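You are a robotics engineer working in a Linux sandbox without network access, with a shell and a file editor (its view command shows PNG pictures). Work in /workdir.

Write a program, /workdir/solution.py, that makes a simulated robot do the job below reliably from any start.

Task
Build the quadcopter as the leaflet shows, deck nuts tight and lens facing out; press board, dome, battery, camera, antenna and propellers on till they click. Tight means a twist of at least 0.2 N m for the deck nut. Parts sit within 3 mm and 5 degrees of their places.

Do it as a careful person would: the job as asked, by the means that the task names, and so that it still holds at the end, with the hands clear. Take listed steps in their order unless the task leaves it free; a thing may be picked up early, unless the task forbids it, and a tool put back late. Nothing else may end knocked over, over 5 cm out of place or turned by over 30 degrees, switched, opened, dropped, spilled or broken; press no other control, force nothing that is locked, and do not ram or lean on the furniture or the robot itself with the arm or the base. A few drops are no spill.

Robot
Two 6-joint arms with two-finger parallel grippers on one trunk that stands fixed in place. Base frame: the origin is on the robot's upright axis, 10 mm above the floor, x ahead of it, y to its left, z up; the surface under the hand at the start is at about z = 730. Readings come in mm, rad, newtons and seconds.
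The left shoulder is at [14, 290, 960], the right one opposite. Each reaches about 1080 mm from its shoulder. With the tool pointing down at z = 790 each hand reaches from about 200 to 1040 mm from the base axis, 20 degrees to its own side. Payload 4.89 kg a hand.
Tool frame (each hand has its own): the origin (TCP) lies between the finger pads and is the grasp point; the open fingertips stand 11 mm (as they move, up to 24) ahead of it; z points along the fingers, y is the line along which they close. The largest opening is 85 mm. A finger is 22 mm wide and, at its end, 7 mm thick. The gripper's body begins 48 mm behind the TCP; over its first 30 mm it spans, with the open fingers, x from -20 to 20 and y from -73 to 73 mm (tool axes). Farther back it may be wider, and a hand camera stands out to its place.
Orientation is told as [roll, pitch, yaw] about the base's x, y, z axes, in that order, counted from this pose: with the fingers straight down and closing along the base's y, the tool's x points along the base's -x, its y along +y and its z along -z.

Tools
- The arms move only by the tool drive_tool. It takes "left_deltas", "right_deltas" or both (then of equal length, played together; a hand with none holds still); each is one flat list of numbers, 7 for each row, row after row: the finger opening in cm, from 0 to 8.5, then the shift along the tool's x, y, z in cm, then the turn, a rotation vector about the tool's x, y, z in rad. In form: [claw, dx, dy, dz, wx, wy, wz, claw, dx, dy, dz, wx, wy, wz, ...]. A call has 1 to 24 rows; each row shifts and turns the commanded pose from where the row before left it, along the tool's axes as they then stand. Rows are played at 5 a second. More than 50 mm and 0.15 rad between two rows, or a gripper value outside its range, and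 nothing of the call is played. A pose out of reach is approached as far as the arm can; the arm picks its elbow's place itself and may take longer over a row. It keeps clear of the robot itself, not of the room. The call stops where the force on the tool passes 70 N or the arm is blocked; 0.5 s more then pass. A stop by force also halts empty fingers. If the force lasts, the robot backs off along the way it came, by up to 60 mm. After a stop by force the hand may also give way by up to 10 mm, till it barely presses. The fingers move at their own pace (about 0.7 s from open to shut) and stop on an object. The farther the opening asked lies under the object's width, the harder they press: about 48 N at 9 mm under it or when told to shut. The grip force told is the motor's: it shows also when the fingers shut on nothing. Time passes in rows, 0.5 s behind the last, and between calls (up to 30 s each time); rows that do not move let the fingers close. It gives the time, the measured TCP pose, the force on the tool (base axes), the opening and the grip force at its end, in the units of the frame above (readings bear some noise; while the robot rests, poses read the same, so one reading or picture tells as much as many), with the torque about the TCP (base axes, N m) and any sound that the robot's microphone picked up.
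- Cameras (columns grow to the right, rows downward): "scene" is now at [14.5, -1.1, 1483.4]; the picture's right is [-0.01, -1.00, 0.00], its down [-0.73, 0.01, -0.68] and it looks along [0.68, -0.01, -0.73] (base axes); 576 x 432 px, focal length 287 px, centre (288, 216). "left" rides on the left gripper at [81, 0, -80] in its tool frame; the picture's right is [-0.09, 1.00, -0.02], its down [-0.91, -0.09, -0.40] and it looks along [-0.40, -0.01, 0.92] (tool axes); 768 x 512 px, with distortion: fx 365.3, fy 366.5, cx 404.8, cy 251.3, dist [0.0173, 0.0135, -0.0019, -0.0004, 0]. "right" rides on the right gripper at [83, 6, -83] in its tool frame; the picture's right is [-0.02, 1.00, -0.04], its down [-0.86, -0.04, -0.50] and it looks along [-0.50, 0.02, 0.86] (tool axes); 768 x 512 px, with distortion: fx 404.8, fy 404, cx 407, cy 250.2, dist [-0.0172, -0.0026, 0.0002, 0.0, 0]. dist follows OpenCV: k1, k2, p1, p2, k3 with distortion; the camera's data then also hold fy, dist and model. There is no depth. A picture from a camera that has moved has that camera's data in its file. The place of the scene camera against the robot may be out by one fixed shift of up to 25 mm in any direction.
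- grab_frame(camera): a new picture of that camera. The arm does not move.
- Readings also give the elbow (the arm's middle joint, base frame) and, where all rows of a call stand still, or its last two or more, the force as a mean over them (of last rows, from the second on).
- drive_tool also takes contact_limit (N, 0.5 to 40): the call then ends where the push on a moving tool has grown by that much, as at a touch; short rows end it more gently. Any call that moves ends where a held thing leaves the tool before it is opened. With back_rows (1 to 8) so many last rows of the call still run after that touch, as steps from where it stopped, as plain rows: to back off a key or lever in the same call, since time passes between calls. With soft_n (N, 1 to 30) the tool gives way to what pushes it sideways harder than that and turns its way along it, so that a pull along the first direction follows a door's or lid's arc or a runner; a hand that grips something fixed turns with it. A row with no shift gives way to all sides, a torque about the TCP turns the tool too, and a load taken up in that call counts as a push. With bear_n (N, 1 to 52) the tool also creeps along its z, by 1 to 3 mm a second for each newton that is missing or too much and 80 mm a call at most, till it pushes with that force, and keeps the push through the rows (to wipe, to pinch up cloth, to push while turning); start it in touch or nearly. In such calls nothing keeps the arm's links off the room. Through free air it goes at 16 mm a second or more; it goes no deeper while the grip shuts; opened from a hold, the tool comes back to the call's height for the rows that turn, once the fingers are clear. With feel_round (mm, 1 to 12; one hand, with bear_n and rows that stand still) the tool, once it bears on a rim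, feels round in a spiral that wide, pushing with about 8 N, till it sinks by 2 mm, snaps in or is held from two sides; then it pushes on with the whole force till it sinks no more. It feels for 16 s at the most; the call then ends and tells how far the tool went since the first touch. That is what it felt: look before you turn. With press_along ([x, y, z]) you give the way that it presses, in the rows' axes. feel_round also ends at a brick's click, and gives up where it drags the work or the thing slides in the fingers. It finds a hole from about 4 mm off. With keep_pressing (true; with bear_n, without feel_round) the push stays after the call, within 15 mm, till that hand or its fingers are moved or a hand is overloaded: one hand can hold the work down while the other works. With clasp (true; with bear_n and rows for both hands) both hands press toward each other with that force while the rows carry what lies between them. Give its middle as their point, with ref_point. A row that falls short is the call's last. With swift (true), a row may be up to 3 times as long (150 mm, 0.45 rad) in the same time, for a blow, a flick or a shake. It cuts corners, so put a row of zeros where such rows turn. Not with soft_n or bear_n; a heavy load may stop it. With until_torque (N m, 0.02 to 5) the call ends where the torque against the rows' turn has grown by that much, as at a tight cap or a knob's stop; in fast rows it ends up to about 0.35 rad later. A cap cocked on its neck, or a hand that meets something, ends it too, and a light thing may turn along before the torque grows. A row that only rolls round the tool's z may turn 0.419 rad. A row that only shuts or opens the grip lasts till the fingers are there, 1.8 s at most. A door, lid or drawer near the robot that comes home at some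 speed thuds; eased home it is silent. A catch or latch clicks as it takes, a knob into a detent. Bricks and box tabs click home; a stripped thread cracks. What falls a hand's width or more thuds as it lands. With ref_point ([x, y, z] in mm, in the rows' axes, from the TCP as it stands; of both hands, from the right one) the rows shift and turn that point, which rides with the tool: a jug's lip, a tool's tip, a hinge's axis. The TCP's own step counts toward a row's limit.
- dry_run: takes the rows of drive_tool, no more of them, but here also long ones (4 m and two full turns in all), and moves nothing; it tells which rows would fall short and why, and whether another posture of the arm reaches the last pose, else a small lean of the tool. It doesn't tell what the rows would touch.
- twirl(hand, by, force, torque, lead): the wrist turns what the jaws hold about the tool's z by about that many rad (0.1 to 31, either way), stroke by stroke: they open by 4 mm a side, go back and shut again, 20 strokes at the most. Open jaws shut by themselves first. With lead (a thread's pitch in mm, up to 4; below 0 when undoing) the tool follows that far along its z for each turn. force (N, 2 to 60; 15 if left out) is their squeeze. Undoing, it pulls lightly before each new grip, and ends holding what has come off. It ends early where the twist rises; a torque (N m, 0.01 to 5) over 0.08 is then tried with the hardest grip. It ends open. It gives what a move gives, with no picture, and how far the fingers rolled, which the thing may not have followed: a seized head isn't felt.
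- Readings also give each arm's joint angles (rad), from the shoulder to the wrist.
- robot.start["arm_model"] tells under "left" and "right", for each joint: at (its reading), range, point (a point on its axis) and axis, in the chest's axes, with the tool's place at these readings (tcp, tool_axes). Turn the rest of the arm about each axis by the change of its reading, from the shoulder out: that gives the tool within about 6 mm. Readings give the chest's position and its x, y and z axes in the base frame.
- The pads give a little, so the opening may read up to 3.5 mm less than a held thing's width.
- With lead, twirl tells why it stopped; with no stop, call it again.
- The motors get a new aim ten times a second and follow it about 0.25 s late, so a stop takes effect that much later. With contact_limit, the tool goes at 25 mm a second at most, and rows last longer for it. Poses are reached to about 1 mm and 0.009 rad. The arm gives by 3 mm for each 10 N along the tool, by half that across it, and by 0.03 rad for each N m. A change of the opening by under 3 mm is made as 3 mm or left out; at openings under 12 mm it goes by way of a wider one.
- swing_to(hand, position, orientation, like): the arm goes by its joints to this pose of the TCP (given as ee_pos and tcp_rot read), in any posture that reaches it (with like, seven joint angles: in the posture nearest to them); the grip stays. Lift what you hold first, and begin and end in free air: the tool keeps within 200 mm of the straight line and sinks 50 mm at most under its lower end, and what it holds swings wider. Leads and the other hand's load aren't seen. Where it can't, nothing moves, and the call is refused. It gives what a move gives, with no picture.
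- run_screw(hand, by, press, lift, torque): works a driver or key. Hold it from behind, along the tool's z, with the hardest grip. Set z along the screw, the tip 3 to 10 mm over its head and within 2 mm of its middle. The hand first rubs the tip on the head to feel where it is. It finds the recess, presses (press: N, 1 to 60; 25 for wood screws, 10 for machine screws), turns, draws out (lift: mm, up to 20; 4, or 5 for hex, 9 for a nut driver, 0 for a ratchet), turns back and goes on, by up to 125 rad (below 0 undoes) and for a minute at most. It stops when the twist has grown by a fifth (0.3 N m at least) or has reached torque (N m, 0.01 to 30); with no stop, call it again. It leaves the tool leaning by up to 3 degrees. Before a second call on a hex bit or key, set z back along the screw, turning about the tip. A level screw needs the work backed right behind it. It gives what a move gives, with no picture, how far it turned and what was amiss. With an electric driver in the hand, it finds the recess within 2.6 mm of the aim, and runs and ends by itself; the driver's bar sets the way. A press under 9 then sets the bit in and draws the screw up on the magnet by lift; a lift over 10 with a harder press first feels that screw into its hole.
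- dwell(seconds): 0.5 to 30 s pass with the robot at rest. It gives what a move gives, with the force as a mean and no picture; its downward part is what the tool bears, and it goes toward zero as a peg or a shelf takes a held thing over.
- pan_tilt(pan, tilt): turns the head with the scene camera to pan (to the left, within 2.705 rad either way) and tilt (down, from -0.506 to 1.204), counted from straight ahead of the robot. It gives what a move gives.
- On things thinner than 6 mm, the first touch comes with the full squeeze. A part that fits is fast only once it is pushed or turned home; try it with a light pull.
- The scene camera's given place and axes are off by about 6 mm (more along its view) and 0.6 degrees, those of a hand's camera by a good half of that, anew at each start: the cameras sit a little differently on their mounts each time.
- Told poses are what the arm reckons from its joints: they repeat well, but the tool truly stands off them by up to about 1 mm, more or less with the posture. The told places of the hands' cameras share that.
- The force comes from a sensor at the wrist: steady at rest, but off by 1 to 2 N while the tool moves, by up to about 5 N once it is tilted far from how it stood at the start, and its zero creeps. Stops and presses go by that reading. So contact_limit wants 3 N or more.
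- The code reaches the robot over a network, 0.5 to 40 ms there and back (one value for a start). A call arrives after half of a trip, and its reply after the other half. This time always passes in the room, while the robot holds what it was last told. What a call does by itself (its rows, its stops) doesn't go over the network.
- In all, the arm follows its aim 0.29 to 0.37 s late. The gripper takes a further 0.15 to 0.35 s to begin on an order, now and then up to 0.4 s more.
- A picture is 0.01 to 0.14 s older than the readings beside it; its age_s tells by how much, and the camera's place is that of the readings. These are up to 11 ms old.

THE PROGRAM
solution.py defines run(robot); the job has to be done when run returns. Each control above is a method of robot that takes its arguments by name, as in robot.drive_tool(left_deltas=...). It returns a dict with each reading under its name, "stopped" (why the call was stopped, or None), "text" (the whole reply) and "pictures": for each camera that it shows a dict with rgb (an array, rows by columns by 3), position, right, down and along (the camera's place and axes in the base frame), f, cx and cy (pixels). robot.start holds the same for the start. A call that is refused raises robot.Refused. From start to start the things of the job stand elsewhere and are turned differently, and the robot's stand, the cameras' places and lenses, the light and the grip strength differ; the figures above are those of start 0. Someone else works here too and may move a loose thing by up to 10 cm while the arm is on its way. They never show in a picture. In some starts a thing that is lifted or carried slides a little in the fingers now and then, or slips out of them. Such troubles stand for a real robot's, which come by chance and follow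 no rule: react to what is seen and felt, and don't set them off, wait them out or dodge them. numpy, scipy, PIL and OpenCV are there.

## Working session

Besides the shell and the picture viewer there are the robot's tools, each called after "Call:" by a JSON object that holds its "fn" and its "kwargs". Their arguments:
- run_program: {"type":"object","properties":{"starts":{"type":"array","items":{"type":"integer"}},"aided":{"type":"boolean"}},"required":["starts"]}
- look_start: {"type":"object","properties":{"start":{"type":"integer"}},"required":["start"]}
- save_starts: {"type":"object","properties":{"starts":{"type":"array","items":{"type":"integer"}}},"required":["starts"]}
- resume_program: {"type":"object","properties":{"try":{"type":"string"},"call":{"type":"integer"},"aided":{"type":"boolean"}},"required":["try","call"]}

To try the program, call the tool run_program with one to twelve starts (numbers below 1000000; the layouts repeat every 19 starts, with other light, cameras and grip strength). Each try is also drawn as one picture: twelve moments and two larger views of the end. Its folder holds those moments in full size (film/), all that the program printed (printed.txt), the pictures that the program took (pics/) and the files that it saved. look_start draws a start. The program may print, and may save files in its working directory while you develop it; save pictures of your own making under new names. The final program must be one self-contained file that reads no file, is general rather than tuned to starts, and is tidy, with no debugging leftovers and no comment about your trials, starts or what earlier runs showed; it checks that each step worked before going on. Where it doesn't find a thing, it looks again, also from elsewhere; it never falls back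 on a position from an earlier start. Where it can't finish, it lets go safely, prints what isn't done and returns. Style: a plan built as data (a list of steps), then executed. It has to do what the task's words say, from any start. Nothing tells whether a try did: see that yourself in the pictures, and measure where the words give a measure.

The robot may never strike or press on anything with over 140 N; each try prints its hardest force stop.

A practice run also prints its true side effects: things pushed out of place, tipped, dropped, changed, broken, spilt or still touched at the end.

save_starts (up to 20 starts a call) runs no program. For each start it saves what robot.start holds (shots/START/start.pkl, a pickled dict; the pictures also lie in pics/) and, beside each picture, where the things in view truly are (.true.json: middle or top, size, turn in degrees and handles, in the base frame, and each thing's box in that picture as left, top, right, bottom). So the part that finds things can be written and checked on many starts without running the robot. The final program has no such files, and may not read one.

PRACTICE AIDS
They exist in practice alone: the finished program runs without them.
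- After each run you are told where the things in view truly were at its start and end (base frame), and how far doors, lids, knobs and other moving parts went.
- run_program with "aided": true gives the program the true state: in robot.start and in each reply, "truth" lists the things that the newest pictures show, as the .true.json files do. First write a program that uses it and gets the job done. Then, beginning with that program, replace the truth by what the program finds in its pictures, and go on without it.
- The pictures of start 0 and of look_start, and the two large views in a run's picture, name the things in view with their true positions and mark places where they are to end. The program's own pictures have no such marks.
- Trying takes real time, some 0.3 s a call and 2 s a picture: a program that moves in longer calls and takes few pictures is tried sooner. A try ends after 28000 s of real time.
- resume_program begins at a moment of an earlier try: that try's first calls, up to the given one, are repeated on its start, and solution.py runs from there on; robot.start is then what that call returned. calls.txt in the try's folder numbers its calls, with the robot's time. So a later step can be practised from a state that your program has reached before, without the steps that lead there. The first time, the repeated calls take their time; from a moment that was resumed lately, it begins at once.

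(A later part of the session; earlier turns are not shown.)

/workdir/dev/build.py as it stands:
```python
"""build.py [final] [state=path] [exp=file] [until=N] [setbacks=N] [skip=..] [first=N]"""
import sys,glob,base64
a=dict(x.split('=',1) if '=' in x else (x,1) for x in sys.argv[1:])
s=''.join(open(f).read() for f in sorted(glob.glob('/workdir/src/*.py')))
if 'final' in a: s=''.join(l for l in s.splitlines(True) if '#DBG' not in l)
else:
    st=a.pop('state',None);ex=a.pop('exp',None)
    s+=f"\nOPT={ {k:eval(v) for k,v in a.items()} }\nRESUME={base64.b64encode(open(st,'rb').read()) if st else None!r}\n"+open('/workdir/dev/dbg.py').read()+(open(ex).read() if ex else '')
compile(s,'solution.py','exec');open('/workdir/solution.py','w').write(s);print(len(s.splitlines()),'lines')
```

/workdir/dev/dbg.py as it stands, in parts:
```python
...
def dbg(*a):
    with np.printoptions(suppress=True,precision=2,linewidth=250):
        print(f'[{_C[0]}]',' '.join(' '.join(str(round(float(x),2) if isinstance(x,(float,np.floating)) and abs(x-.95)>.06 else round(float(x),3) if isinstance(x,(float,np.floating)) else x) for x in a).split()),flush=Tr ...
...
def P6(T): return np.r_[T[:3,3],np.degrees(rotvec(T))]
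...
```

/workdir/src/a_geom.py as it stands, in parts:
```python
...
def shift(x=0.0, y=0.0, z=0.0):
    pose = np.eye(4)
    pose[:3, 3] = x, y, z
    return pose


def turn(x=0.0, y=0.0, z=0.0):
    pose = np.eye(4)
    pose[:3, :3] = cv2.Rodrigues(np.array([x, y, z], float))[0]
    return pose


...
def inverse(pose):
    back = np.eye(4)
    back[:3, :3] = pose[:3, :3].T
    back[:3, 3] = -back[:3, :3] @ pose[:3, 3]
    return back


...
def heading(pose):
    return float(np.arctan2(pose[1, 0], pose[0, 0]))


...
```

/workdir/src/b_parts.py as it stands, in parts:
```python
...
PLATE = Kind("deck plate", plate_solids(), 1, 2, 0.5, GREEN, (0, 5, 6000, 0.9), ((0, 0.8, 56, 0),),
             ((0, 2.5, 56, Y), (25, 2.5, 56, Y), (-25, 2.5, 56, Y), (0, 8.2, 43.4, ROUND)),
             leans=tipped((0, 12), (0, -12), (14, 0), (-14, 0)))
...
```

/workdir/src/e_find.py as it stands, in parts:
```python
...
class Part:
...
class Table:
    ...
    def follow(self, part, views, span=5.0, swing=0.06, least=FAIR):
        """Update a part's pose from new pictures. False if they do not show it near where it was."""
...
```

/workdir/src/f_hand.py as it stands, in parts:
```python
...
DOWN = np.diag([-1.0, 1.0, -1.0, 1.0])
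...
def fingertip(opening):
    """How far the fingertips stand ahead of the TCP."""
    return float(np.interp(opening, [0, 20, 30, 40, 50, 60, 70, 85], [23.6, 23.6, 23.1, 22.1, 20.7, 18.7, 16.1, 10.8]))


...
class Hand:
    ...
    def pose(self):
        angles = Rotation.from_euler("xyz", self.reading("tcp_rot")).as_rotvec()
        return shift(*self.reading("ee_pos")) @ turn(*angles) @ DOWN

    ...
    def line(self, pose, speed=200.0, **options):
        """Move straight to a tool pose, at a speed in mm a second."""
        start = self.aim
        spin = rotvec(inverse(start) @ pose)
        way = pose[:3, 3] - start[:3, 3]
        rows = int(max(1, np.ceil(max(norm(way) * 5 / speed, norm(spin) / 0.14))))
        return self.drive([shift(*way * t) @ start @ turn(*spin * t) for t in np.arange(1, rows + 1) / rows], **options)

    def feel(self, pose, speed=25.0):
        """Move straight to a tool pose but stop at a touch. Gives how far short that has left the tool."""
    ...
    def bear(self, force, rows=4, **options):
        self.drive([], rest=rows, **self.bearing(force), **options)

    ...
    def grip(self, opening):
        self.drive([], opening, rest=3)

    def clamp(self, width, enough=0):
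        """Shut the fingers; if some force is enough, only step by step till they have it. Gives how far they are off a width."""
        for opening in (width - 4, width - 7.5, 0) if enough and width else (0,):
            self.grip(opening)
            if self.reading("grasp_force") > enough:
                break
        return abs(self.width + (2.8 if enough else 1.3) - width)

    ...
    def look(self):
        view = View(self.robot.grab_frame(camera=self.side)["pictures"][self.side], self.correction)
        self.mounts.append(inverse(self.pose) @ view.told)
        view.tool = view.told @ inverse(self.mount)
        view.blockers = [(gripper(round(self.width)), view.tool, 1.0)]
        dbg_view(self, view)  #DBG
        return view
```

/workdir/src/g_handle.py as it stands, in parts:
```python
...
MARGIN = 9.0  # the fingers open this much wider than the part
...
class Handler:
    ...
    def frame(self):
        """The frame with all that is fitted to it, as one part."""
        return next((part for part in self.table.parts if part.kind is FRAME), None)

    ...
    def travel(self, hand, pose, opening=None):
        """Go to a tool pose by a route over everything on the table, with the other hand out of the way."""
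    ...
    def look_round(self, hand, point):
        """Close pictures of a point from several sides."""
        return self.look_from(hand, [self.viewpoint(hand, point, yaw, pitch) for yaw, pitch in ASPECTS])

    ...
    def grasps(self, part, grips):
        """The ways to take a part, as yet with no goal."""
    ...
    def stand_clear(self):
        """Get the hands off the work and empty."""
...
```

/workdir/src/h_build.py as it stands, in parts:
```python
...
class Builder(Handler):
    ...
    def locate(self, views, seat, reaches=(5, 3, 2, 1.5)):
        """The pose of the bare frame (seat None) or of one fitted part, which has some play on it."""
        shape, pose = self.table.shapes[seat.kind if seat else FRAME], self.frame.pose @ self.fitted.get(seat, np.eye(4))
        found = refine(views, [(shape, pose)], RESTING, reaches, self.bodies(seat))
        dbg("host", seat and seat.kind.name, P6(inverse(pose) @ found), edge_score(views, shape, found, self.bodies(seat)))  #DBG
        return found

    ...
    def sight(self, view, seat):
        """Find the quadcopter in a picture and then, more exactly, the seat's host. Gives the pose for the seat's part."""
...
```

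```bash
cd /workdir; for f in runs/02[6-9]*/log.txt runs/03[036]*/log.txt; do echo ${f:5:11} $(grep measured $f | grep arm | head -4 | sed 's/.*\[//; s/\]//' | awk '{printf "(%.1f %.1f) ", $6, $2+$6*0.01745*76}') $(grep steady $f | head -2 | cut -d' ' -f3); done; dev/lg 036_start60 300 620 120 | grep -E "=====|steady|STROKE|INSPECT|follow frame" | awk '/follow frame/{ if ($10+0>0.4||$10+0<-0.4||$11+0>0.4||$11+0<-0.4) print; next}1' | head -60
```

```text
026_start40
026_start41 (0.0 0.2) (0.9 1.5) (2.7 3.3) (-2.9 -3.9)
026_start43
026_start46 (-1.2 -1.6) (-0.5 -1.1) (0.3 0.4) (2.2 2.9)
027_start40 (-0.1 0.0) (1.5 2.2) (1.8 2.3) (2.5 3.1) right left
027_start42 (-1.9 -2.1) (0.1 -0.1) (-0.3 -0.6) (-0.4 -1.0) right left
027_start43
027_start45 (1.0 1.4) (3.0 3.9) (0.8 1.1) (2.0 2.7) left right
028_start43
029_start44
029_start52 (1.5 2.1) (2.3 3.0) (0.7 0.9) (0.2 0.2) left right
029_start53 (-0.5 -0.3) (-1.1 -1.3) (-0.0 -0.1) (-0.8 -1.2) right left
029_start56 (-0.9 -1.2) (1.2 1.8) (1.4 1.7) (0.6 0.6) right left
030_start42 (-1.6 -2.1) (-1.7 -2.3) (-1.0 -1.6) (0.0 -0.2) right left
030_start46 (-1.3 -1.7) (0.8 0.6) (2.5 3.4) (1.4 1.6) left right
033_start59 (-0.8 -0.9) (1.4 2.0) (1.6 1.9) (1.6 1.9) right left
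033_start61 (-1.4 -1.7) (-1.9 -0.6) (-0.7 -1.1) (0.4 -0.3) right left
033_start63
033_start72 (-0.6 -0.7) (2.1 2.9) (-1.1 -1.5) (-0.6 -0.8) right left
036_start60 (-1.6 -2.3) (3.0 4.1) (0.9 1.1) (0.1 -0.2) left right
036_start62 (-0.6 -0.5) (1.6 2.1) (2.1 2.5) (1.0 1.1) right left
036_start82 (-0.1 -0.2) (0.3 0.4) (1.3 1.8) (0.3 0.6) left right
036_start91 (-0.2 -0.2) (1.5 2.9) (-0.4 -0.5) (-0.1 -0.3) right left
[306] STROKE -0.6 2.79 0.0
[316] STROKE -0.8 2.8 0.0
[321] follow frame 0.968 [-0.09 -0.41 0. 0. 0. -0.59] True
[377] STROKE -1.6 2.75 0.27
[382] follow frame 0.77 [-0.59 0.92 0. -0. 0. -1.46] True
[413] STROKE -2.5 -1.13 0.33
[422] follow frame 0.957 [-0.62 -0.08 0. 0. 0. -1.96] True
[422] INSPECT deck nut 1.09 [-0.02 -0.08 -0.83 0.03 0.01 -0.13]
[422] ===== 8 screw a deck nut on cpu 88.0
[433] follow frame 0.7 [-0.32 -0.71 0. 0. -0. 0.57] True
[442] INSPECT deck nut 0.922 [ 0.01 -0.01 4.38 0. 0.01 0.34]
[442] steady right [np.float64(-0.34557975019422293), np.float64(-0.30661153742971103), np.float64(-0.5843265316149816),
[450] follow frame 0.945 [0.3 1.22 0. 0. 0. 0.89] True
[456] STROKE -0.8 2.8 0.0
[461] follow frame 0.917 [ 0.01 0.1 -0. -0. 0. -0.7 ] True
[465] STROKE -0.9 2.79 0.0
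[474] STROKE -1.0 2.79 0.0
[483] STROKE -0.5 2.8 0.0
[492] STROKE -0.7 2.79 0.0
[502] STROKE -0.9 2.8 0.0
[507] follow frame 0.82 [ 0.24 0.06 -0. 0. -0. -0.65] True
[575] STROKE -1.2 2.74 0.09
[580] follow frame 0.87 [ 0.5 0.03 -0. -0. -0. -0.67] True
[617] STROKE -0.4 -0.77 0.45
```

```bash
cd /workdir && ls runs/036_start60/state* | tr '\n' ' ' | sed 's/runs.036_start60.state//g'; dev/lg 036_start60 372 420 120 | grep -vE "follow|host" | awk 'NR<8 || NR>22'; cat > dev/exp8.py <<'E'
def arms(b,plan,h,tag,views=None):
    views=views or b.look_round(h,b.frame.middle)
    b.table.follow(b.frame,views,10,0.2);F=b.locate(views,None);out=[]
    for st in plan[2:7]:
        P=b.locate(views,st.seat);out.append(np.degrees(heading(inverse(F@st.seat.pose)@P)))
    dbg('TEST',tag,np.array(out),P6(F))
def experiment(b,plan):
    R,L=b.hands;arms(b,plan,L,'start')
    # left hand grips the plate's middle, right hand pushes a motor sideways
    pl=plan[6].seat;part=Part(PLATE,b.table.shapes[PLATE],b.frame.pose@b.fitted[pl]);s=b.table.scale
    g=[(shift(-69*s,0,3)@turn(y=-0.5)@turn(z=a)@DOWN@shift(z=-fingertip(70*s)-6),70*s) for a in (0,np.pi)]
    ws=[w for w in b.grasps(b.frame,g) if w.hand is L];dbg('TEST',[w.cost for w in ws]);w=ws[0]
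    b.travel(L,b.frame.pose@w.grip@shift(z=-45),w.width+MARGIN);b.sight(L.look(),pl);L.feel(b.frame.pose@w.grip);L.clamp(w.width);L.bear(5,keep_pressing=True);L.steadying=True
    seat=plan[2].seat;A=b.frame.pose@b.fitted[seat]
    T=[A@shift(79.5*s,0,15*s+23)@turn(z=a)@DOWN for a in (np.pi,)][0]
    b.travel(R,shift(z=40)@T,24*s+9);v=R.look();arms(b,plan,R,'above',[v,L.look()])
    R.feel(T);R.clamp(24*s)
    for d in (1,2,3,4,2,0,-1,-2,-3,-4,0):
        R.line(shift(*A[:3,1]*d)@T,10,rest=2);dbg('TEST',d,A[:3,:3].T@R.force,R.twist);arms(b,plan,R,'push',[R.look()])
    R.grip(33);b.stand_clear();arms(b,plan,L,'end')
    raise Quit
E
python dev/build.py state=runs/036_start60/state0422.z exp=dev/exp8.py
```

```text
0000.z 0047.z 0114.z 0135.z 0162.z 0182.z 0205.z 0225.z 0422.z 0626.z 0638.z 0664.z 0707.z 0764.z 0810.z 0855.z 0880.z 0904.z 0926.z [372] . r 606.1 [585.3 69.2 788.3] F [-5.4 -2. 8.8] Tz 0.26 w 18.5 32.9 {'left_still pressing with': 5}
[373] . r 607.2 [585.3 69.3 788.3] F [-5.2 0. 8.7] Tz 0.23 w 18.9 33.0 {'left_still pressing with': 5}
[374] . r 608.3 [585.6 69.5 788.2] F [-5. -1.1 8.5] Tz 0.26 w 18.9 33.0 {'left_still pressing with': 5}
[375] . r 609.3 [585.5 69.3 788.2] F [-4.8 -0.9 6.2] Tz 0.25 w 18.9 32.5 {'left_still pressing with': 5}
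[376] . r 610.4 [585.4 69.3 788.1] F [-4.7 -0.9 6. ] Tz 0.22 w 18.9 33.0 {'left_still pressing with': 5}
[377] . r 611.4 [585.5 69.2 788. ] F [-5.1 0.9 6.1] Tz 0.24 w 18.9 32.9 {'left_still pressing with': 5}
[377] STROKE -1.6 2.75 0.27
[394] . r 633.0 [586.2 68.8 788.4] F [-2.2 -0.6 6.5] Tz 0.18 w 17.6 33.2 {'left_still pressing with': 5}
[395] . r 634.1 [585.8 68.7 788.4] F [-0.3 0.4 6.1] Tz 0.22 w 17.6 33.4 {'left_still pressing with': 5}
[396] . r 635.1 [585.7 68.6 788.3] F [-1.3 0.1 5.5] Tz 0.31 w 17.6 33.1 {'left_still pressing with': 5}
[397] . r 636.2 [585.6 68.5 788.3] F [-1.9 -1. 7.9] Tz 0.23 w 18.1 33.2 {'left_still pressing with': 5}
[398] . r 637.2 [585.3 68.3 788.1] F [-2.7 -1.2 7.4] Tz 0.24 w 18.1 32.7 {'left_still pressing with': 5}
[399] . r 638.3 [585.2 68.2 788. ] F [-2. -2.9 5.4] Tz 0.28 w 18.1 33.2 {'left_still pressing with': 5}
[400] . r 639.3 [585. 68.1 788. ] F [-2.2 -4.8 8.7] Tz 0.2 w 18.5 32.8 {'left_still pressing with': 5}
[401] . r 640.4 [585. 68. 787.9] F [-2.9 -4.7 8.5] Tz 0.29 w 18.5 32.7 {'left_still pressing with': 5}
[402] . r 641.4 [585.3 67.9 787.8] F [-5.6 -5.1 9.3] Tz 0.32 w 18.5 33.2 {'left_still pressing with': 5}
[403] . r 642.5 [585. 67.8 787.7] F [-5. -4. 7.] Tz 0.31 w 18.9 32.5 {'left_still pressing with': 5}
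[404] . r 643.5 [585.2 67.6 787.6] F [-2.8 -3.7 8.3] Tz 0.24 w 18.9 33.0 {'left_still pressing with': 5}
[405] . r 644.6 [585.3 67.4 787.5] F [-5.2 -5.3 7.9] Tz 0.21 w 18.9 32.5 {'left_still pressing with': 5}
[406] . r 645.6 [585.1 67.4 787.4] F [-4.7 -3.5 6.9] Tz 0.17 w 18.9 32.8 {'left_still pressing with': 5}
[407] . r 646.7 [585.2 67.1 787.3] F [-5.3 -5.2 7.5] Tz 0.3 w 18.9 32.7 {'left_still pressing with': 5}
[408] . r 647.7 [585. 67.2 787.2] F [-5.2 -6.8 7.9] Tz 0.24 w 18.9 33.1 {'left_still pressing with': 5}
[409] . r 648.8 [584.8 67.5 787.1] F [-5.2 -6.6 7.8] Tz 0.22 w 18.5 32.6 {'left_still pressing with': 5}
[410] . r 649.8 [584.5 67.6 786.9] F [-5.3 -4.8 7.4] Tz 0.19 w 18.1 32.9 {'left_still pressing with': 5}
[411] . r 650.9 [584.3 68. 786.8] F [-4.6 -3.7 7.7] Tz 0.13 w 17.6 32.5 {'left_still pressing with': 5}
[412] . r 652.0 [584.2 68.1 786.7] F [-5.5 -4.6 7.6] Tz 0.29 w 17.6 32.6 {'left_still pressing with': 5}
[413] . r 653.0 [584.3 68.3 786.9] F [-5.3 -4.6 7.7] Tz 0.33 w 17.6 33.4 {'left_still pressing with': 5}
[413] STROKE -2.5 -1.13 0.33
[414] . r 654.0 [583.9 68.1 786.9] F [-1.9 -0.4 2.4] Tz 0.22 w 17.6 32.4 {'left_still pressing with': 5}
[415] . r 655.9 [584.5 68.1 786.5] F [-0.9 0.2 -0.5] Tz 0.02 w 27.5 0.1 {'left_still pressing with': 5}
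[416] . r 657.2 [584.4 68. 786.4] F [-0.7 0.2 -0.8] Tz 0.01 w 27.5 0.0 {'left_still pressing with': 5}
[417] . r 658.6 [584.1 67.9 829.3] F [-0.7 0.4 -0.5] Tz -0.01 w 27.5 0.2 {'left_still pressing with': 5}
[418] . l 659.6 [609.3 208.1 781.9] F [1.3 1. 5.2] Tz -0.01 w 20.8 33.2 {'left_still pressing with': 5}
[419] . l 660.7 [609.2 208. 782.4] F [0.3 0.1 1.7] Tz -0.07 w 20.8 33.1
[420] . l 662.5 [609.2 208.1 782.4] F [0.6 0. 2.1] Tz -0.04 w 30.0 0.1
2368 lines
```

Call:
{"fn": "resume_program", "kwargs": {"try": "036_start60", "call": 422}}

```text
start 60: the program ran to its end; ended at 758 s after 62 calls; force stops 0; side effects: none; picture: runs/037_start60/film.png
truly, at the start (base frame, mm): quadcopter frame middle [578.0, 87.0, 749.0], turned 84.0 degrees; red motor arm middle [665.0, 511.0, 750.0], turned 145.0 degrees; yellow motor arm middle [667.0, 208.0, 750.0], turned -106.0 degrees; red motor arm middle [758.0, 404.0, 750.0], turned 14.0 degrees; yellow motor arm middle [458.0, 289.0, 750.0], turned -1.0 degrees; deck plate middle [457.0, 159.0, 740.0], turned -179.0 degrees; deck nut middle [621.0, -40.0, 740.0], turned 60.0 degrees; deck nut middle [640.0, -234.0, 740.0], turned -94.0 degrees; flight board middle [821.0, 143.0, 739.0], turned 128.0 degrees; clear dome middle [521.0, -338.0, 749.0], turned 81.0 degrees; flight battery middle [721.0, -290.0, 743.0], turned -18.0 degrees; flight camera middle [526.0, -74.0, 744.0], turned 30.0 degrees; stub antenna middle [472.0, 66.0, 740.0], turned 121.0 degrees; red propeller middle [608.0, -112.0, 741.0], turned 90.0 degrees; yellow propeller middle [808.0, -219.0, 741.0], turned 53.0 degrees; red propeller middle [547.0, -250.0, 741.0], turned -35.0 degrees
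truly, at the end (base frame, mm): quadcopter frame middle [565.0, 112.0, 749.0], turned 23.0 degrees; red motor arm middle [544.0, 43.0, 755.0], turned -112.0 degrees; yellow motor arm middle [508.0, 126.0, 755.0], turned 159.0 degrees; red motor arm middle [592.0, 164.0, 755.0], turned 70.0 degrees; yellow motor arm middle [629.0, 78.0, 755.0], turned -23.0 degrees; deck plate middle [569.0, 103.0, 761.0], turned 24.0 degrees; deck nut middle [583.0, 70.0, 765.0], turned -12.0 degrees; deck nut middle [640.0, -234.0, 740.0], turned -94.0 degrees; flight board middle [821.0, 143.0, 739.0], turned 128.0 degrees; clear dome middle [521.0, -338.0, 749.0], turned 81.0 degrees; flight battery middle [721.0, -290.0, 743.0], turned -18.0 degrees; flight camera middle [526.0, -74.0, 744.0], turned 30.0 degrees; stub antenna middle [472.0, 66.0, 740.0], turned 121.0 degrees; red propeller middle [608.0, -112.0, 741.0], turned 90.0 degrees; yellow propeller middle [808.0, -219.0, 741.0], turned 53.0 degrees; red propeller middle [547.0, -250.0, 741.0], turned -35.0 degrees
```

```bash
cd /workdir && grep -E "TEST|CRASH" runs/037*/log.txt | cut -c1-150
```

```text
[433] TEST start [-1.4 2.08 1.88 -0.56 -0.16] [570.24 102.98 733.47 -0. -0. -67.16]
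[433] TEST [np.float64(0.02428339648395277), np.float64(0.08320743279375314)]
[441] TEST above [-0.58 3.23 1.68 -0.42 1.17] [570.06 101.61 733.47 -0. 0. -67.46]
[444] TEST 1 [-0.74 -3.3 -0.4 ] 0.22
[445] TEST push [-1.09 -1.3 -0.92 -1.36 1.21] [569.8 103.98 733.47 0. 0. -66.37]
[446] TEST 2 [ 0.36 -3.62 -0.3 ] 0.21
[447] TEST push [ 0.12 -0.09 0.29 -0.15 2.43] [570.34 103.93 733.47 0. 0. -67.54]
[448] TEST 3 [ 0.18 -5.63 -0.4 ] 0.32
[449] TEST push [-0.39 -0.61 -0.23 -0.67 1.84] [570.18 104.6 733.47 0. 0. -66.75]
[450] TEST 4 [ 0.29 -6.44 -0.5 ] 0.41
[451] TEST push [-1.07 -1.28 -0.9 -1.34 1.15] [570.2 105.34 733.47 0. 0. -65.93]
[452] TEST 2 [-0.4 -3.06 -0.3 ] 0.13
[453] TEST push [-0.22 -0.44 -0.06 -0.5 2.04] [570.56 104.7 733.47 0. 0. -67.16]
[454] TEST 0 [-0.28 -0.65 -0.6 ] -0.02
[455] TEST push [ 0.12 -0.08 0.3 -0.15 2.45] [569.92 104.16 733.47 0. 0. -67.82]
[456] TEST -1 [-2.73 0.64 -0.7 ] -0.08
[457] TEST push [-0.53 -0.75 -0.37 -0.82 1.78] [569.6 103.35 733.47 0. 0. -67.21]
[458] TEST -2 [-0.42 1.88 -0.6 ] -0.21
[459] TEST push [-0.95 -1.18 -0.79 -1.24 1.34] [568.88 103.31 733.47 0. 0. -67.07]
[460] TEST -3 [-2.12 2.92 -0.4 ] -0.22
[461] TEST push [-2.08 -2.32 -1.94 -2.38 0.22] [568.34 103.34 733.47 0. 0. -66. ]
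[462] TEST -4 [-1.99 3.95 -0.6 ] -0.33
[463] TEST push [-2.48 -2.71 -2.33 -2.77 -0.13] [567.68 102.4 733.47 0. 0. -65.75]
[464] TEST 0 [-1.72 -2.18 -0.4 ] 0.12
[465] TEST push [0.53 0.33 0.71 0.27 2.72] [569.96 103.22 733.47 0. 0. -67.99]
[484] TEST end [-1.17 1.82 0.69 -0.59 -0.23] [569.92 102.77 733.47 0. -0. -66.42]
```

```bash
cd /workdir; wc -l src/*; ls runs | tail -12; cat dev/exp8.py; cat dev/build.py
```

```text
   178 src/a_geom.py
   136 src/b_parts.py
   213 src/c_view.py
    73 src/d_table.py
   300 src/e_find.py
   163 src/e_hunt.py
   251 src/f_hand.py
   479 src/g_handle.py
   404 src/h_build.py
    66 src/i_plan.py
  2263 total
032_start42
033_start59
033_start61
033_start63
033_start72
034_start59
035_start59
036_start60
036_start62
036_start82
036_start91
037_start60
def arms(b,plan,h,tag,views=None):
    views=views or b.look_round(h,b.frame.middle)
    b.table.follow(b.frame,views,10,0.2);F=b.locate(views,None);out=[]
    for st in plan[2:7]:
        P=b.locate(views,st.seat);out.append(np.degrees(heading(inverse(F@st.seat.pose)@P)))
    dbg('TEST',tag,np.array(out),P6(F))
def experiment(b,plan):
    R,L=b.hands;arms(b,plan,L,'start')
    # left hand grips the plate's middle, right hand pushes a motor sideways
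    pl=plan[6].seat;part=Part(PLATE,b.table.shapes[PLATE],b.frame.pose@b.fitted[pl]);s=b.table.scale
    g=[(shift(-69*s,0,3)@turn(y=-0.5)@turn(z=a)@DOWN@shift(z=-fingertip(70*s)-6),70*s) for a in (0,np.pi)]
    ws=[w for w in b.grasps(b.frame,g) if w.hand is L];dbg('TEST',[w.cost for w in ws]);w=ws[0]
    b.travel(L,b.frame.pose@w.grip@shift(z=-45),w.width+MARGIN);b.sight(L.look(),pl);L.feel(b.frame.pose@w.grip);L.clamp(w.width);L.bear(5,keep_pressing=True);L.steadying=True
    seat=plan[2].seat;A=b.frame.pose@b.fitted[seat]
    T=[A@shift(79.5*s,0,15*s+23)@turn(z=a)@DOWN for a in (np.pi,)][0]
    b.travel(R,shift(z=40)@T,24*s+9);v=R.look();arms(b,plan,R,'above',[v,L.look()])
    R.feel(T);R.clamp(24*s)
    for d in (1,2,3,4,2,0,-1,-2,-3,-4,0):
        R.line(shift(*A[:3,1]*d)@T,10,rest=2);dbg('TEST',d,A[:3,:3].T@R.force,R.twist);arms(b,plan,R,'push',[R.look()])
    R.grip(33);b.stand_clear();arms(b,plan,L,'end')
    raise Quit
"""build.py [final] [state=path] [exp=file] [until=N] [setbacks=N] [skip=..] [first=N]"""
import sys,glob,base64
a=dict(x.split('=',1) if '=' in x else (x,1) for x in sys.argv[1:])
s=''.join(open(f).read() for f in sorted(glob.glob('/workdir/src/*.py')))
if 'final' in a: s=''.join(l for l in s.splitlines(True) if '#DBG' not in l)
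else:
    st=a.pop('state',None);ex=a.pop('exp',None)
    s+=f"\nOPT={ {k:eval(v) for k,v in a.items()} }\nRESUME={base64.b64encode(open(st,'rb').read()) if st else None!r}\n"+open('/workdir/dev/dbg.py').read()+(open(ex).read() if ex else '')
compile(s,'solution.py','exec');open('/workdir/solution.py','w').write(s);print(len(s.splitlines()),'lines')
```

```bash
cd /workdir; cat src/h_build.py
```

```text
# ----------------------------------------------------------------------------
# Building
# ----------------------------------------------------------------------------

SITE_REACH = 780.0  # how far the frame may be from either arm's upright axis
TIGHT = 0.2  # N m
STROKE = 2.8  # the wrist turns a nut from minus to plus this angle
FORCES = (12, 22, 32, 42, 52)  # a part is pressed with one after the other till it clicks


@dataclass(frozen=True, eq=False)
class Seat:
    """Where a part goes on its host, which is another seat's part or else the frame."""
    kind: Kind
    pose: np.ndarray
    lead: float  # at this height above its seat the part meets its pegs or rim
    play: float  # at this height it is safely on them
    host: "Seat" = None
    tips: bool = False  # pressing the part home would tip the frame, unless the other hand holds that down
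    bay: tuple = ()  # half the length and width of a part that goes into a square rim


def footprint(pose):
    """Convex outlines that cover the finished quadcopter and the fingers that work on it."""
    return [apply(pose, oblong(118, 52, at=(-9, 0))), *(apply(pose @ turn(z=sign * np.pi / 4), oblong(145, 34)) for sign in SIGNS)]


def painted(outlines):
    layer = np.zeros(GRID.shape[:2], np.uint8)
    for outline in outlines:
        paint(layer, outline)
    return layer > 0


class Builder(Handler):
    """The steps of the plan."""

    def __init__(self, robot):
        super().__init__(robot)
        self.fitted = {}  # for each seat, its part's pose in the frame's axes
        self.fast = set()  # the seats whose parts have clicked or are screwed down
        self.rigid = False  # the arms and the plate have been measured as the nuts hold them

    # The site

    def site_costs(self, poses, trapped):
        """For poses of the frame: how far each lacks room, is awkward for the hands or needs things moved."""
        table, origin, centres = self.table, shift(600), poses[:, :2, 3]
        points = GRID[::4, ::4][painted(footprint(origin))[::4, ::4]] - origin[:2, 3]
        spots = cells(points @ poses[:, :2, :2].transpose(0, 2, 1) + centres[:, None]).astype(np.float32)
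        cost = np.maximum(0, 6 - sample(table.clutter, spots).min(1)) + np.maximum(0, sample(distances(table.mat), spots).max(1) - 5)
        cost += 0.2 * np.maximum(0, 170 - sample(table.wall, cells(centres))) + 0.004 * norm(centres - [620, 0])
        cost += sum(np.maximum(0, norm(centres - hand.chain.points[0, :2]) - SITE_REACH) for hand in self.hands)
        cost += 20 * np.maximum(0, np.abs((poses[:, :2, 0] * unit(centres)).sum(1)) - 0.55)
        moves = [apart(levelled(self.frame.pose, table.z), pose) for pose in poses]
        cost += [(0.7 + len(self.fitted)) * (distance > 0.1) + 0.004 * distance + 0.3 * angle for distance, angle in moves]
        for part in table.parts:
            if part.kind is not FRAME:
                gap = sample(distances(painted([apply(part.pose, part.shape.corners)])), spots).min(1)
                cost += 100 * (gap < 15) if part is trapped else gap < 6
        return cost

    def choose_site(self, trapped):
        """A pose for the frame with room round it, with an end toward each hand and with few parts to be moved."""
        now = levelled(self.frame.pose, self.table.z)
        places = np.array([shift(x, y, self.table.z) for x in range(430, 800, 10) for y in range(-290, 300, 10)])
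        batches = [now[None]] + [places @ turn(z=heading(now) + angle) for angle in np.radians(np.arange(-90, 91, 15))]
        cost = np.concatenate([self.site_costs(poses, trapped) for poses in batches])
        dbg("site", cost.min(), cost[0], P6(np.vstack(batches)[cost.argmin()]), "frame", P6(self.frame.pose))  #DBG
        return np.vstack(batches)[cost.argmin()]

    def intruders(self):
        """The loose parts on the site."""
        return [part for part in self.table.parts if part.kind is not FRAME and (painted([apply(part.pose, part.shape.corners)]) & self.site).any()]

    def way_to(self, site):
        """The best way to carry the frame to a site, by its waist unless a part lies in the way there."""
        ways = [self.onward(way, site) for way in self.grasps(self.frame, self.grips(FRAME.grips))]
        if all(way.cost > 10 for way in ways):
            ways += [self.onward(way, site, 3 + 3 * tilt(way.grip @ DOWN)) for way in self.grasps(self.frame, list(self.pinches(self.frame)))]
        return cheapest(ways)

    def take_site(self, trapped=None):
        """Make room and put the frame there, away from a part that may be trapped under it."""
        site = self.choose_site(trapped)
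        self.site = painted(footprint(site))
        for _ in range(24):
            distance, angle = apart(site, self.frame.pose)
            if self.intruders() or tilt(self.frame.pose) > 0.6:
                self.set_aside([*self.intruders(), self.frame][0])
            elif distance < 4 and angle < 0.04 and self.frame.rests:
                return
            elif way := self.way_to(site):
                self.move(way)
            else:
                self.set_aside(self.frame)
        raise Setback("the frame does not get to its site")

    def set_out(self, _):
        """Put the frame where both hands can work on it, and see that all else still lies where it did."""
        self.take_site()
        self.survey()

    # What is fitted

    def place_of(self, seat):
        """The pose that a seat's part is to have."""
        host = self.frame.pose @ self.fitted.get(seat.host, np.eye(4))
        return host @ shift(*(self.table.scale - 1) * seat.pose[:3, 3]) @ seat.pose

    def spins(self, seat):
        """The turns in which a part fits its seat."""
        folds = seat.kind.folds or 12
        return [turn(z=2 * np.pi * k / folds) for k in range(folds)]

    def bodies(self, *but):
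        """The frame (seat None) and the fitted parts, but for some, as blockers."""
        return [(self.table.shapes[seat.kind if seat else FRAME], self.frame.pose @ pose, -0.1)
                for seat, pose in {None: np.eye(4), **self.fitted}.items() if seat not in but]

    def record(self, seat, pose):
        """Make a part one with the frame or, with no pose, count it as loose again."""
        if pose is None:
            del self.fitted[seat]
        else:
            spin = min(self.spins(seat), key=lambda spin: apart(pose @ spin, self.place_of(seat))[1])
            self.fitted[seat] = inverse(self.frame.pose) @ pose @ spin
        self.snags = []
        self.loose = list((Counter({kind: kind.count for kind in LOOSE}) - Counter(seat.kind for seat in self.fitted)).elements())
        members = [(FRAME, np.eye(4))] + [(seat.kind, pose) for seat, pose in self.fitted.items()]
        self.frame.shape = Shape(*([apply(pose, self.table.scale * corners) for kind, pose in members for corners in kind.solids[group]]
                                   for group in range(3)), pitch=2.5)

    def locate(self, views, seat, reaches=(5, 3, 2, 1.5)):
        """The pose of the bare frame (seat None) or of one fitted part, which has some play on it."""
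        shape, pose = self.table.shapes[seat.kind if seat else FRAME], self.frame.pose @ self.fitted.get(seat, np.eye(4))
        found = refine(views, [(shape, pose)], RESTING, reaches, self.bodies(seat))
        dbg("host", seat and seat.kind.name, P6(inverse(pose) @ found), edge_score(views, shape, found, self.bodies(seat)))  #DBG
        return found

    def measure(self, _):
        """See from all round just where the nuts have clamped the arms and the plate."""
        views = self.look_round(self.active, self.frame.middle)
        if not self.table.follow(self.frame, views, 10, 0.2):
            raise Setback("the quadcopter is not where it was")
        poses = {seat: self.locate(views, seat) for seat in (None, *self.fitted)}
        self.frame.pose = poses.pop(None)
        for seat, pose in poses.items():
            self.record(seat, pose)
            dbg("measured", seat.kind.name, P6(inverse(self.place_of(seat)) @ pose))  #DBG
        self.rigid = True

    def sight(self, view, seat):
        """Find the quadcopter in a picture and then, more exactly, the seat's host. Gives the pose for the seat's part."""
        view.blockers += [(gripper(round(hand.width)), hand.pose, 3) for hand in self.hands if hand.steadying]
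        if not any(self.table.follow(self.frame, [view], *search) for search in ((5, 0.06), (20, 0.4), (2, 0, FAINT))):
            raise Setback("the quadcopter is not where it was")
        if seat.host:
            self.fitted[seat.host] = inverse(self.frame.pose) @ self.locate([view], seat.host)
        elif not self.rigid:
            self.frame.pose = self.locate([view], None, (2, 1.5))
        return self.place_of(seat)

    def sits(self, views, seat):
        """Whether pictures show a fitted part on its seat."""
        shape, others = self.table.shapes[seat.kind], self.bodies(seat) + [part.body() for part in self.intruders()]
        found = self.frame.pose @ self.fitted[seat]
        if len(views) > 1:
            found = align(views, shape, found, 2, 0.7, 0.06, others)
        found = refine(views, [(shape, found)], (0.1, 0.1, 2, 0.003, 0.003, 0.05), (5, 3, 2, 1.5), others)
        score, gap = edge_score(views, shape, found, others) / seat.kind.crisp, (found - self.place_of(seat))[2, 3]
        dbg("INSPECT", seat.kind.name, score, P6(inverse(self.place_of(seat)) @ found))  #DBG
        return score > FAINT and gap < 2.5 if seat in self.fast else score > FAIR and gap < seat.play

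    def inspect(self, hand, seat):
        """After a hand has let a fitted part go: note whether it has clicked, and see that it sits."""
        if "snap" in hand.heard:
            self.fast.add(seat)
        view = hand.look()
        self.sight(view, seat)
        if not self.sits([view], seat):
            raise Setback(f"the {seat.kind.name} does not seem to sit on its seat")

    def review(self, views):
        """Also see that the parts that only lie on their seats still do."""
        super().review(views)
        for seat in [seat for seat in self.fitted if seat not in self.fast]:
            pose = self.frame.pose @ self.fitted[seat]
            near = [view for view in in_sight(views, self.table.shapes[seat.kind], pose) if norm(view.eye - pose[:3, 3]) < 300]
            if len(near) > 1 and not self.sits(near, seat):
                self.record(seat, None)

    # Laying a part on its seat

    def fetch(self, seat):
        """Take a part for a seat, after setting it straight or clearing the way if need be. None if one lies on the seat."""
        for moves in range(12):
            self.site, place = painted(footprint(self.frame.pose)), self.place_of(seat)
            parts = sorted(self.intruders(), key=lambda part: (part.kind is seat.kind, -part.middle[2]))[:1] or self.parts_of(seat.kind)
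            for part in self.table.parts:
                if part.kind is seat.kind and self.lies_on(part, seat):
                    self.table.parts.remove(part)
                    return self.record(seat, part.pose)
            grasps = [way for part in parts if part.kind is seat.kind and part.upright for way in self.grasps(part, self.grips(part.kind.grips))]
            way = cheapest(self.onward(way, place @ spin, 0.004 * norm((place @ spin @ way.grip @ way.hand.mount - self.frame.pose)[:2, 3]))
                           for way in sorted(grasps, key=lambda way: way.cost)[:8] for spin in self.spins(seat))
            if way and not way.blockers:
                cramp = min(grasp.cost for grasp in grasps)
                detour = cramp > 2.5 and self.way_aside(way.part)
                if detour and detour.cost < cramp - 2:
                    self.move(detour)
                    continue
                self.pick(way)
                return way
            part = way.blockers[0] if way and self.frame not in way.blockers else parts[0]
            way = self.way_aside(part)
            if way and self.frame not in way.blockers and moves % 4 < 3:
                self.move(way)
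            else:
                self.take_site(part)
        raise Setback(f"there is no way to bring the {seat.kind.name} to its seat")

    def askew(self, seat, pose):
        """Whether a part is turned off the ways in which it fits its seat."""
        turns = [abs(heading(inverse(self.place_of(seat) @ spin) @ pose)) for spin in self.spins(seat)]
        return seat.kind.folds in (1, 2) and min(turns) > 0.06

    def lies_on(self, part, seat):
        """Whether a loose part has come to lie on its seat's pegs or in its rim."""
        miss = inverse(self.place_of(seat)) @ part.pose
        return norm(miss[:2, 3]) < 1.5 and miss[2, 3] < seat.play and tilt(miss) < 0.1 and not self.askew(seat, part.pose)

    def home_in(self, hand, goal):
        """Bring the held part to a pose, as nearly as the arm's steps of a millimetre allow."""
        hand.line(goal @ inverse(hand.held.pose), 40, rest=1)
        for _ in range(3):
            miss = (goal - hand.pose @ hand.held.pose)[:2, 3]
            if np.abs(miss).max() < 0.6:
                break
            hand.line(shift(*miss.round()) @ hand.aim, rest=1)

    def hook_in(self, hand, seat, goal):
        """Dip one corner of the held part into its bay, draw it into the bay's own corner and tip the part level there."""
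        half, goal = self.table.scale * np.array(seat.bay), inverse(self.frame.pose) @ goal
        signs = np.array(max(CORNERS, key=lambda signs: norm(apply(goal, [*half * signs, 0]))))
        corner, lean = goal @ shift(*half * signs), np.cross(UP, [*2.1 * signs / half, 0])

        def tool(reach, height, share):
            return self.frame.pose @ about(corner, [*reach * signs, height, *lean * share]) @ goal @ inverse(hand.held.pose)

        hand.feel(tool(-2.5, 8, 1))
        if hand.feel(tool(-2.5, 2.3, 1), 15) < 1.2:
            hand.feel(tool(1.5, 2.3, 1), 8)
            self.sight(self.regard(hand), seat)
            dbg("HOOKED", P6(inverse(self.frame.pose @ corner) @ hand.pose @ hand.held.pose @ shift(*half * signs))[:3] * [*signs, 1])  #DBG
            hand.drive([tool(1.2, 2.3, share) for share in np.linspace(1, 0, 7)], rest=1, contact_limit=8)
        if tilt(hand.aim @ hand.held.pose) > 0.03:
            hand.line(tool(0, seat.lead + 2, 0), 30, rest=1)

    def enter(self, way, seat):
        """Lower the held part on to its pegs or into its rim."""
        hand, spin, lead = way.hand, inverse(self.place_of(seat)) @ way.goal, seat.lead * self.table.scale
        self.travel(hand, self.over(hand, way.goal @ inverse(hand.held.pose)))
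        goal = self.sight(self.regard(hand), seat) @ spin
        if hand.feel(shift(z=lead + 4) @ goal @ inverse(hand.held.pose)) > 2:
            raise Setback(f"something is in the way of the {seat.kind.name}")
        hand.heard = ""

        def gap():
            return 0.0 if "snap" in hand.heard else (hand.pose @ hand.held.pose - goal)[2, 3]

        for offset in [(0, 0), (0, 0), *ring(0.8, sides=4), *ring(1.4, sides=8)]:
            goal = shift(*offset[:2]) @ self.sight(self.regard(hand), seat) @ spin
            if seat.bay:
                self.hook_in(hand, seat, goal)
            else:
                self.home_in(hand, shift(z=lead + 2) @ goal)
            hand.feel(shift(z=-gap() - 2) @ hand.aim, 8)
            if gap() > seat.play:
                hand.bear(8)
            dbg("GAP", seat.kind.name, np.array(offset[:2]), P6(inverse(shift(*-np.array(offset[:2])) @ goal) @ hand.pose @ hand.held.pose), gap())  #DBG
            if gap() <= seat.play:
                goal = self.sight(self.regard(hand), seat) @ spin
                pose = hand.pose @ hand.held.pose
                dbg("ENTERED", P6(inverse(goal) @ pose))  #DBG
                if "snap" in hand.heard or gap() <= seat.play + 1 and norm((pose - goal)[:2, 3]) < 2 and not self.askew(seat, pose):
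                    return
            hand.line(shift(z=lead + 3 - gap()) @ hand.pose, 40, rest=1)
        raise Setback(f"the {seat.kind.name} does not go on to its seat")

    def lay(self, seat, push=False):
        """Put a part on its seat and, if told so, push it home before letting go."""
        way = seat not in self.fitted and self.fetch(seat)
        if not way:
            return
        self.enter(way, seat)
        self.push_home(way.hand, seat, FORCES * push)
        miss = inverse(self.place_of(seat)) @ self.let_go(way.hand).pose
        self.record(seat, self.place_of(seat) @ shift(z=seat.lead * (seat.play > seat.lead)) @ turn(z=heading(miss)))
        self.inspect(way.hand, seat)

    # Making it fast

    def push_home(self, hand, seat, forces):
        """Bear ever harder on a part till it clicks or the fingers slide over it, and ease off."""
        level = hand.pose[2, 3]
        for force in forces:
            if "snap" not in hand.heard and hand.pose[2, 3] > level - 5:
                hand.bear(force, 5)
                dbg("PRESS", seat.kind.name, force, hand.pose[2, 3] - level, hand.force, hand.heard)  #DBG
        hand.ease()

    def approach(self, seat, grips):
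        """Bring a free hand over a fitted part, with its camera away from the other hand. Gives the way that it takes."""
        part = Part(seat.kind, self.table.shapes[seat.kind], shift(z=3) @ self.frame.pose @ self.fitted[seat])
        ways = [way for way in self.grasps(part, grips) if not way.hand.steadying]
        for way in ways:
            tool = part.pose @ way.grip
            way.cost += 0.2 * apart(way.hand.pose, tool)[1] - 0.05 * sum(apart(hand.pose, tool @ way.hand.mount)[0] for hand in self.hands if hand.steadying)
        if not (way := cheapest(ways)):
            self.take_site()
            raise Setback(f"the {seat.kind.name} was out of reach")
        self.travel(way.hand, shift(z=35) @ part.pose @ way.grip, way.width and way.width + MARGIN)
        self.sight(way.hand.look(), seat)
        return way

    def steady(self, seat):
        """Keep the frame from tipping or turning: the hand on the side away from a seat grips a motor there and bears on it."""
        scale, place, centre = self.table.scale, self.place_of(seat)[:3, 3], self.frame.pose[:3, 3]
        helper = max(self.hands, key=lambda hand: hand.sign * np.cross(place, centre)[2])
        motors = [pose @ shift(scale * (MOTOR_RADIUS - HOLES_RADIUS), 0, 15 * scale) for arm, pose in self.fitted.items()
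                  if arm.kind in (RED_ARM, YELLOW_ARM) and pose[0, 3] * seat.pose[0, 3] < 0]
        grips = [(motor @ turn(y=lean) @ turn(z=np.pi) @ DOWN @ shift(z=-fingertip(24 * scale)), 24 * scale) for motor in motors for lean in (0.45, 0.33)]
        ways = [replace(way, cost=way.cost - helper.sign * np.cross(unit(place), apply(self.frame.pose @ way.grip, -200 * UP))[2] / 200)
                for way in self.grasps(self.frame, grips) if way.hand is helper]
        dbg("steady", helper.side, [way.cost for way in ways])  #DBG
        if not (way := cheapest(ways)):
            self.take_site()
            raise Setback("no motor was within reach to hold the frame by")
        self.travel(helper, self.frame.pose @ way.grip @ shift(z=-45), way.width + MARGIN)
        self.sight(helper.look(), seat)
        if helper.feel(self.frame.pose @ way.grip) > 3:
            raise Setback("the fingers met something on their way to hold the frame")
        if helper.clamp(way.width) > 3:
            raise Setback("the motor is not well between the fingers")
        helper.bear(14 if seat.tips else 5, keep_pressing=True)
        helper.steadying = True

    def press_on(self, seat):
        """Put a part on its seat and press it till it clicks: between the fingers, or else with their tips."""
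        fresh = seat not in self.fitted and not seat.tips
        self.lay(seat, fresh)
        crown = self.table.shapes[seat.kind].corners[:, 2].max() / self.table.scale
        for listed in (seat.kind.grips, [(0, crown, 0, angle) for angle in ALL_ROUND])[fresh:]:
            if seat in self.fast:
                return
            if seat.tips:
                self.steady(seat)
            way = self.approach(seat, self.grips(listed))
            way.hand.heard = ""
            if way.hand.feel(shift(z=2 if way.width else -2) @ self.frame.pose @ self.fitted[seat] @ way.grip, 20) > seat.play + 2:
                raise Setback(f"the fingers met something on their way to the {seat.kind.name}")
            way.hand.clamp(way.width, 30 * (seat.kind is DOME))
            self.push_home(way.hand, seat, FORCES)
            self.stand_clear()
            self.inspect(way.hand, seat)
        if seat not in self.fast:
            print(f"The {seat.kind.name} sits on its seat and was pressed with full force, but no click was heard.")

    def screw_on(self, seat):
        """Put a nut on its stud, run it down stroke by stroke, the last ones slowly, and make it tight."""
        quick = 5 * (seat not in self.fitted)
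        self.lay(seat)
        if seat in self.fast:
            return
        self.steady(seat)
        way = self.approach(seat, self.grips([(0, 7.5, 20, angle) for angle in ALL_ROUND]))
        hand, seated, twist = way.hand, False, 0.0
        for stroke in range(14):
            hand.roll(-STROKE)
            hand.feel(shift(*(self.sight(hand.look(), seat) @ way.grip)[:3, 3]) @ turn(z=heading(hand.aim @ DOWN)) @ DOWN)
            zero, level = hand.twist, hand.pose[2, 3]
            if hand.clamp(way.width) > 3:
                raise Setback("the deck nut is not between the fingers")
            zero = (zero + hand.twist) / 2
            hand.bear(8, 3)
            seated = seated or hand.roll(STROKE, 0.4 if stroke < quick else 0.12, bear_n=8, until_torque=0.12)
            while seated and hand.wrist < STROKE - 0.1 and twist < 1.6 * TIGHT and hand.pose[2, 3] > level - 3:
                hand.roll(hand.wrist + 0.06, rest=1, bear_n=8)
                twist = max(twist, hand.twist - zero)
            dbg("STROKE", hand.pose[2, 3] - level, hand.wrist, twist)  #DBG
            hand.ease()
            hand.grip(way.width + MARGIN)
            if twist > 1.35 * TIGHT:
                break
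            hand.rise(6)
        else:
            raise Setback("the deck nut does not get tight")
        self.record(seat, self.place_of(seat))
        self.fast |= set(self.fitted)
        self.stand_clear()
        self.inspect(hand, seat)
```

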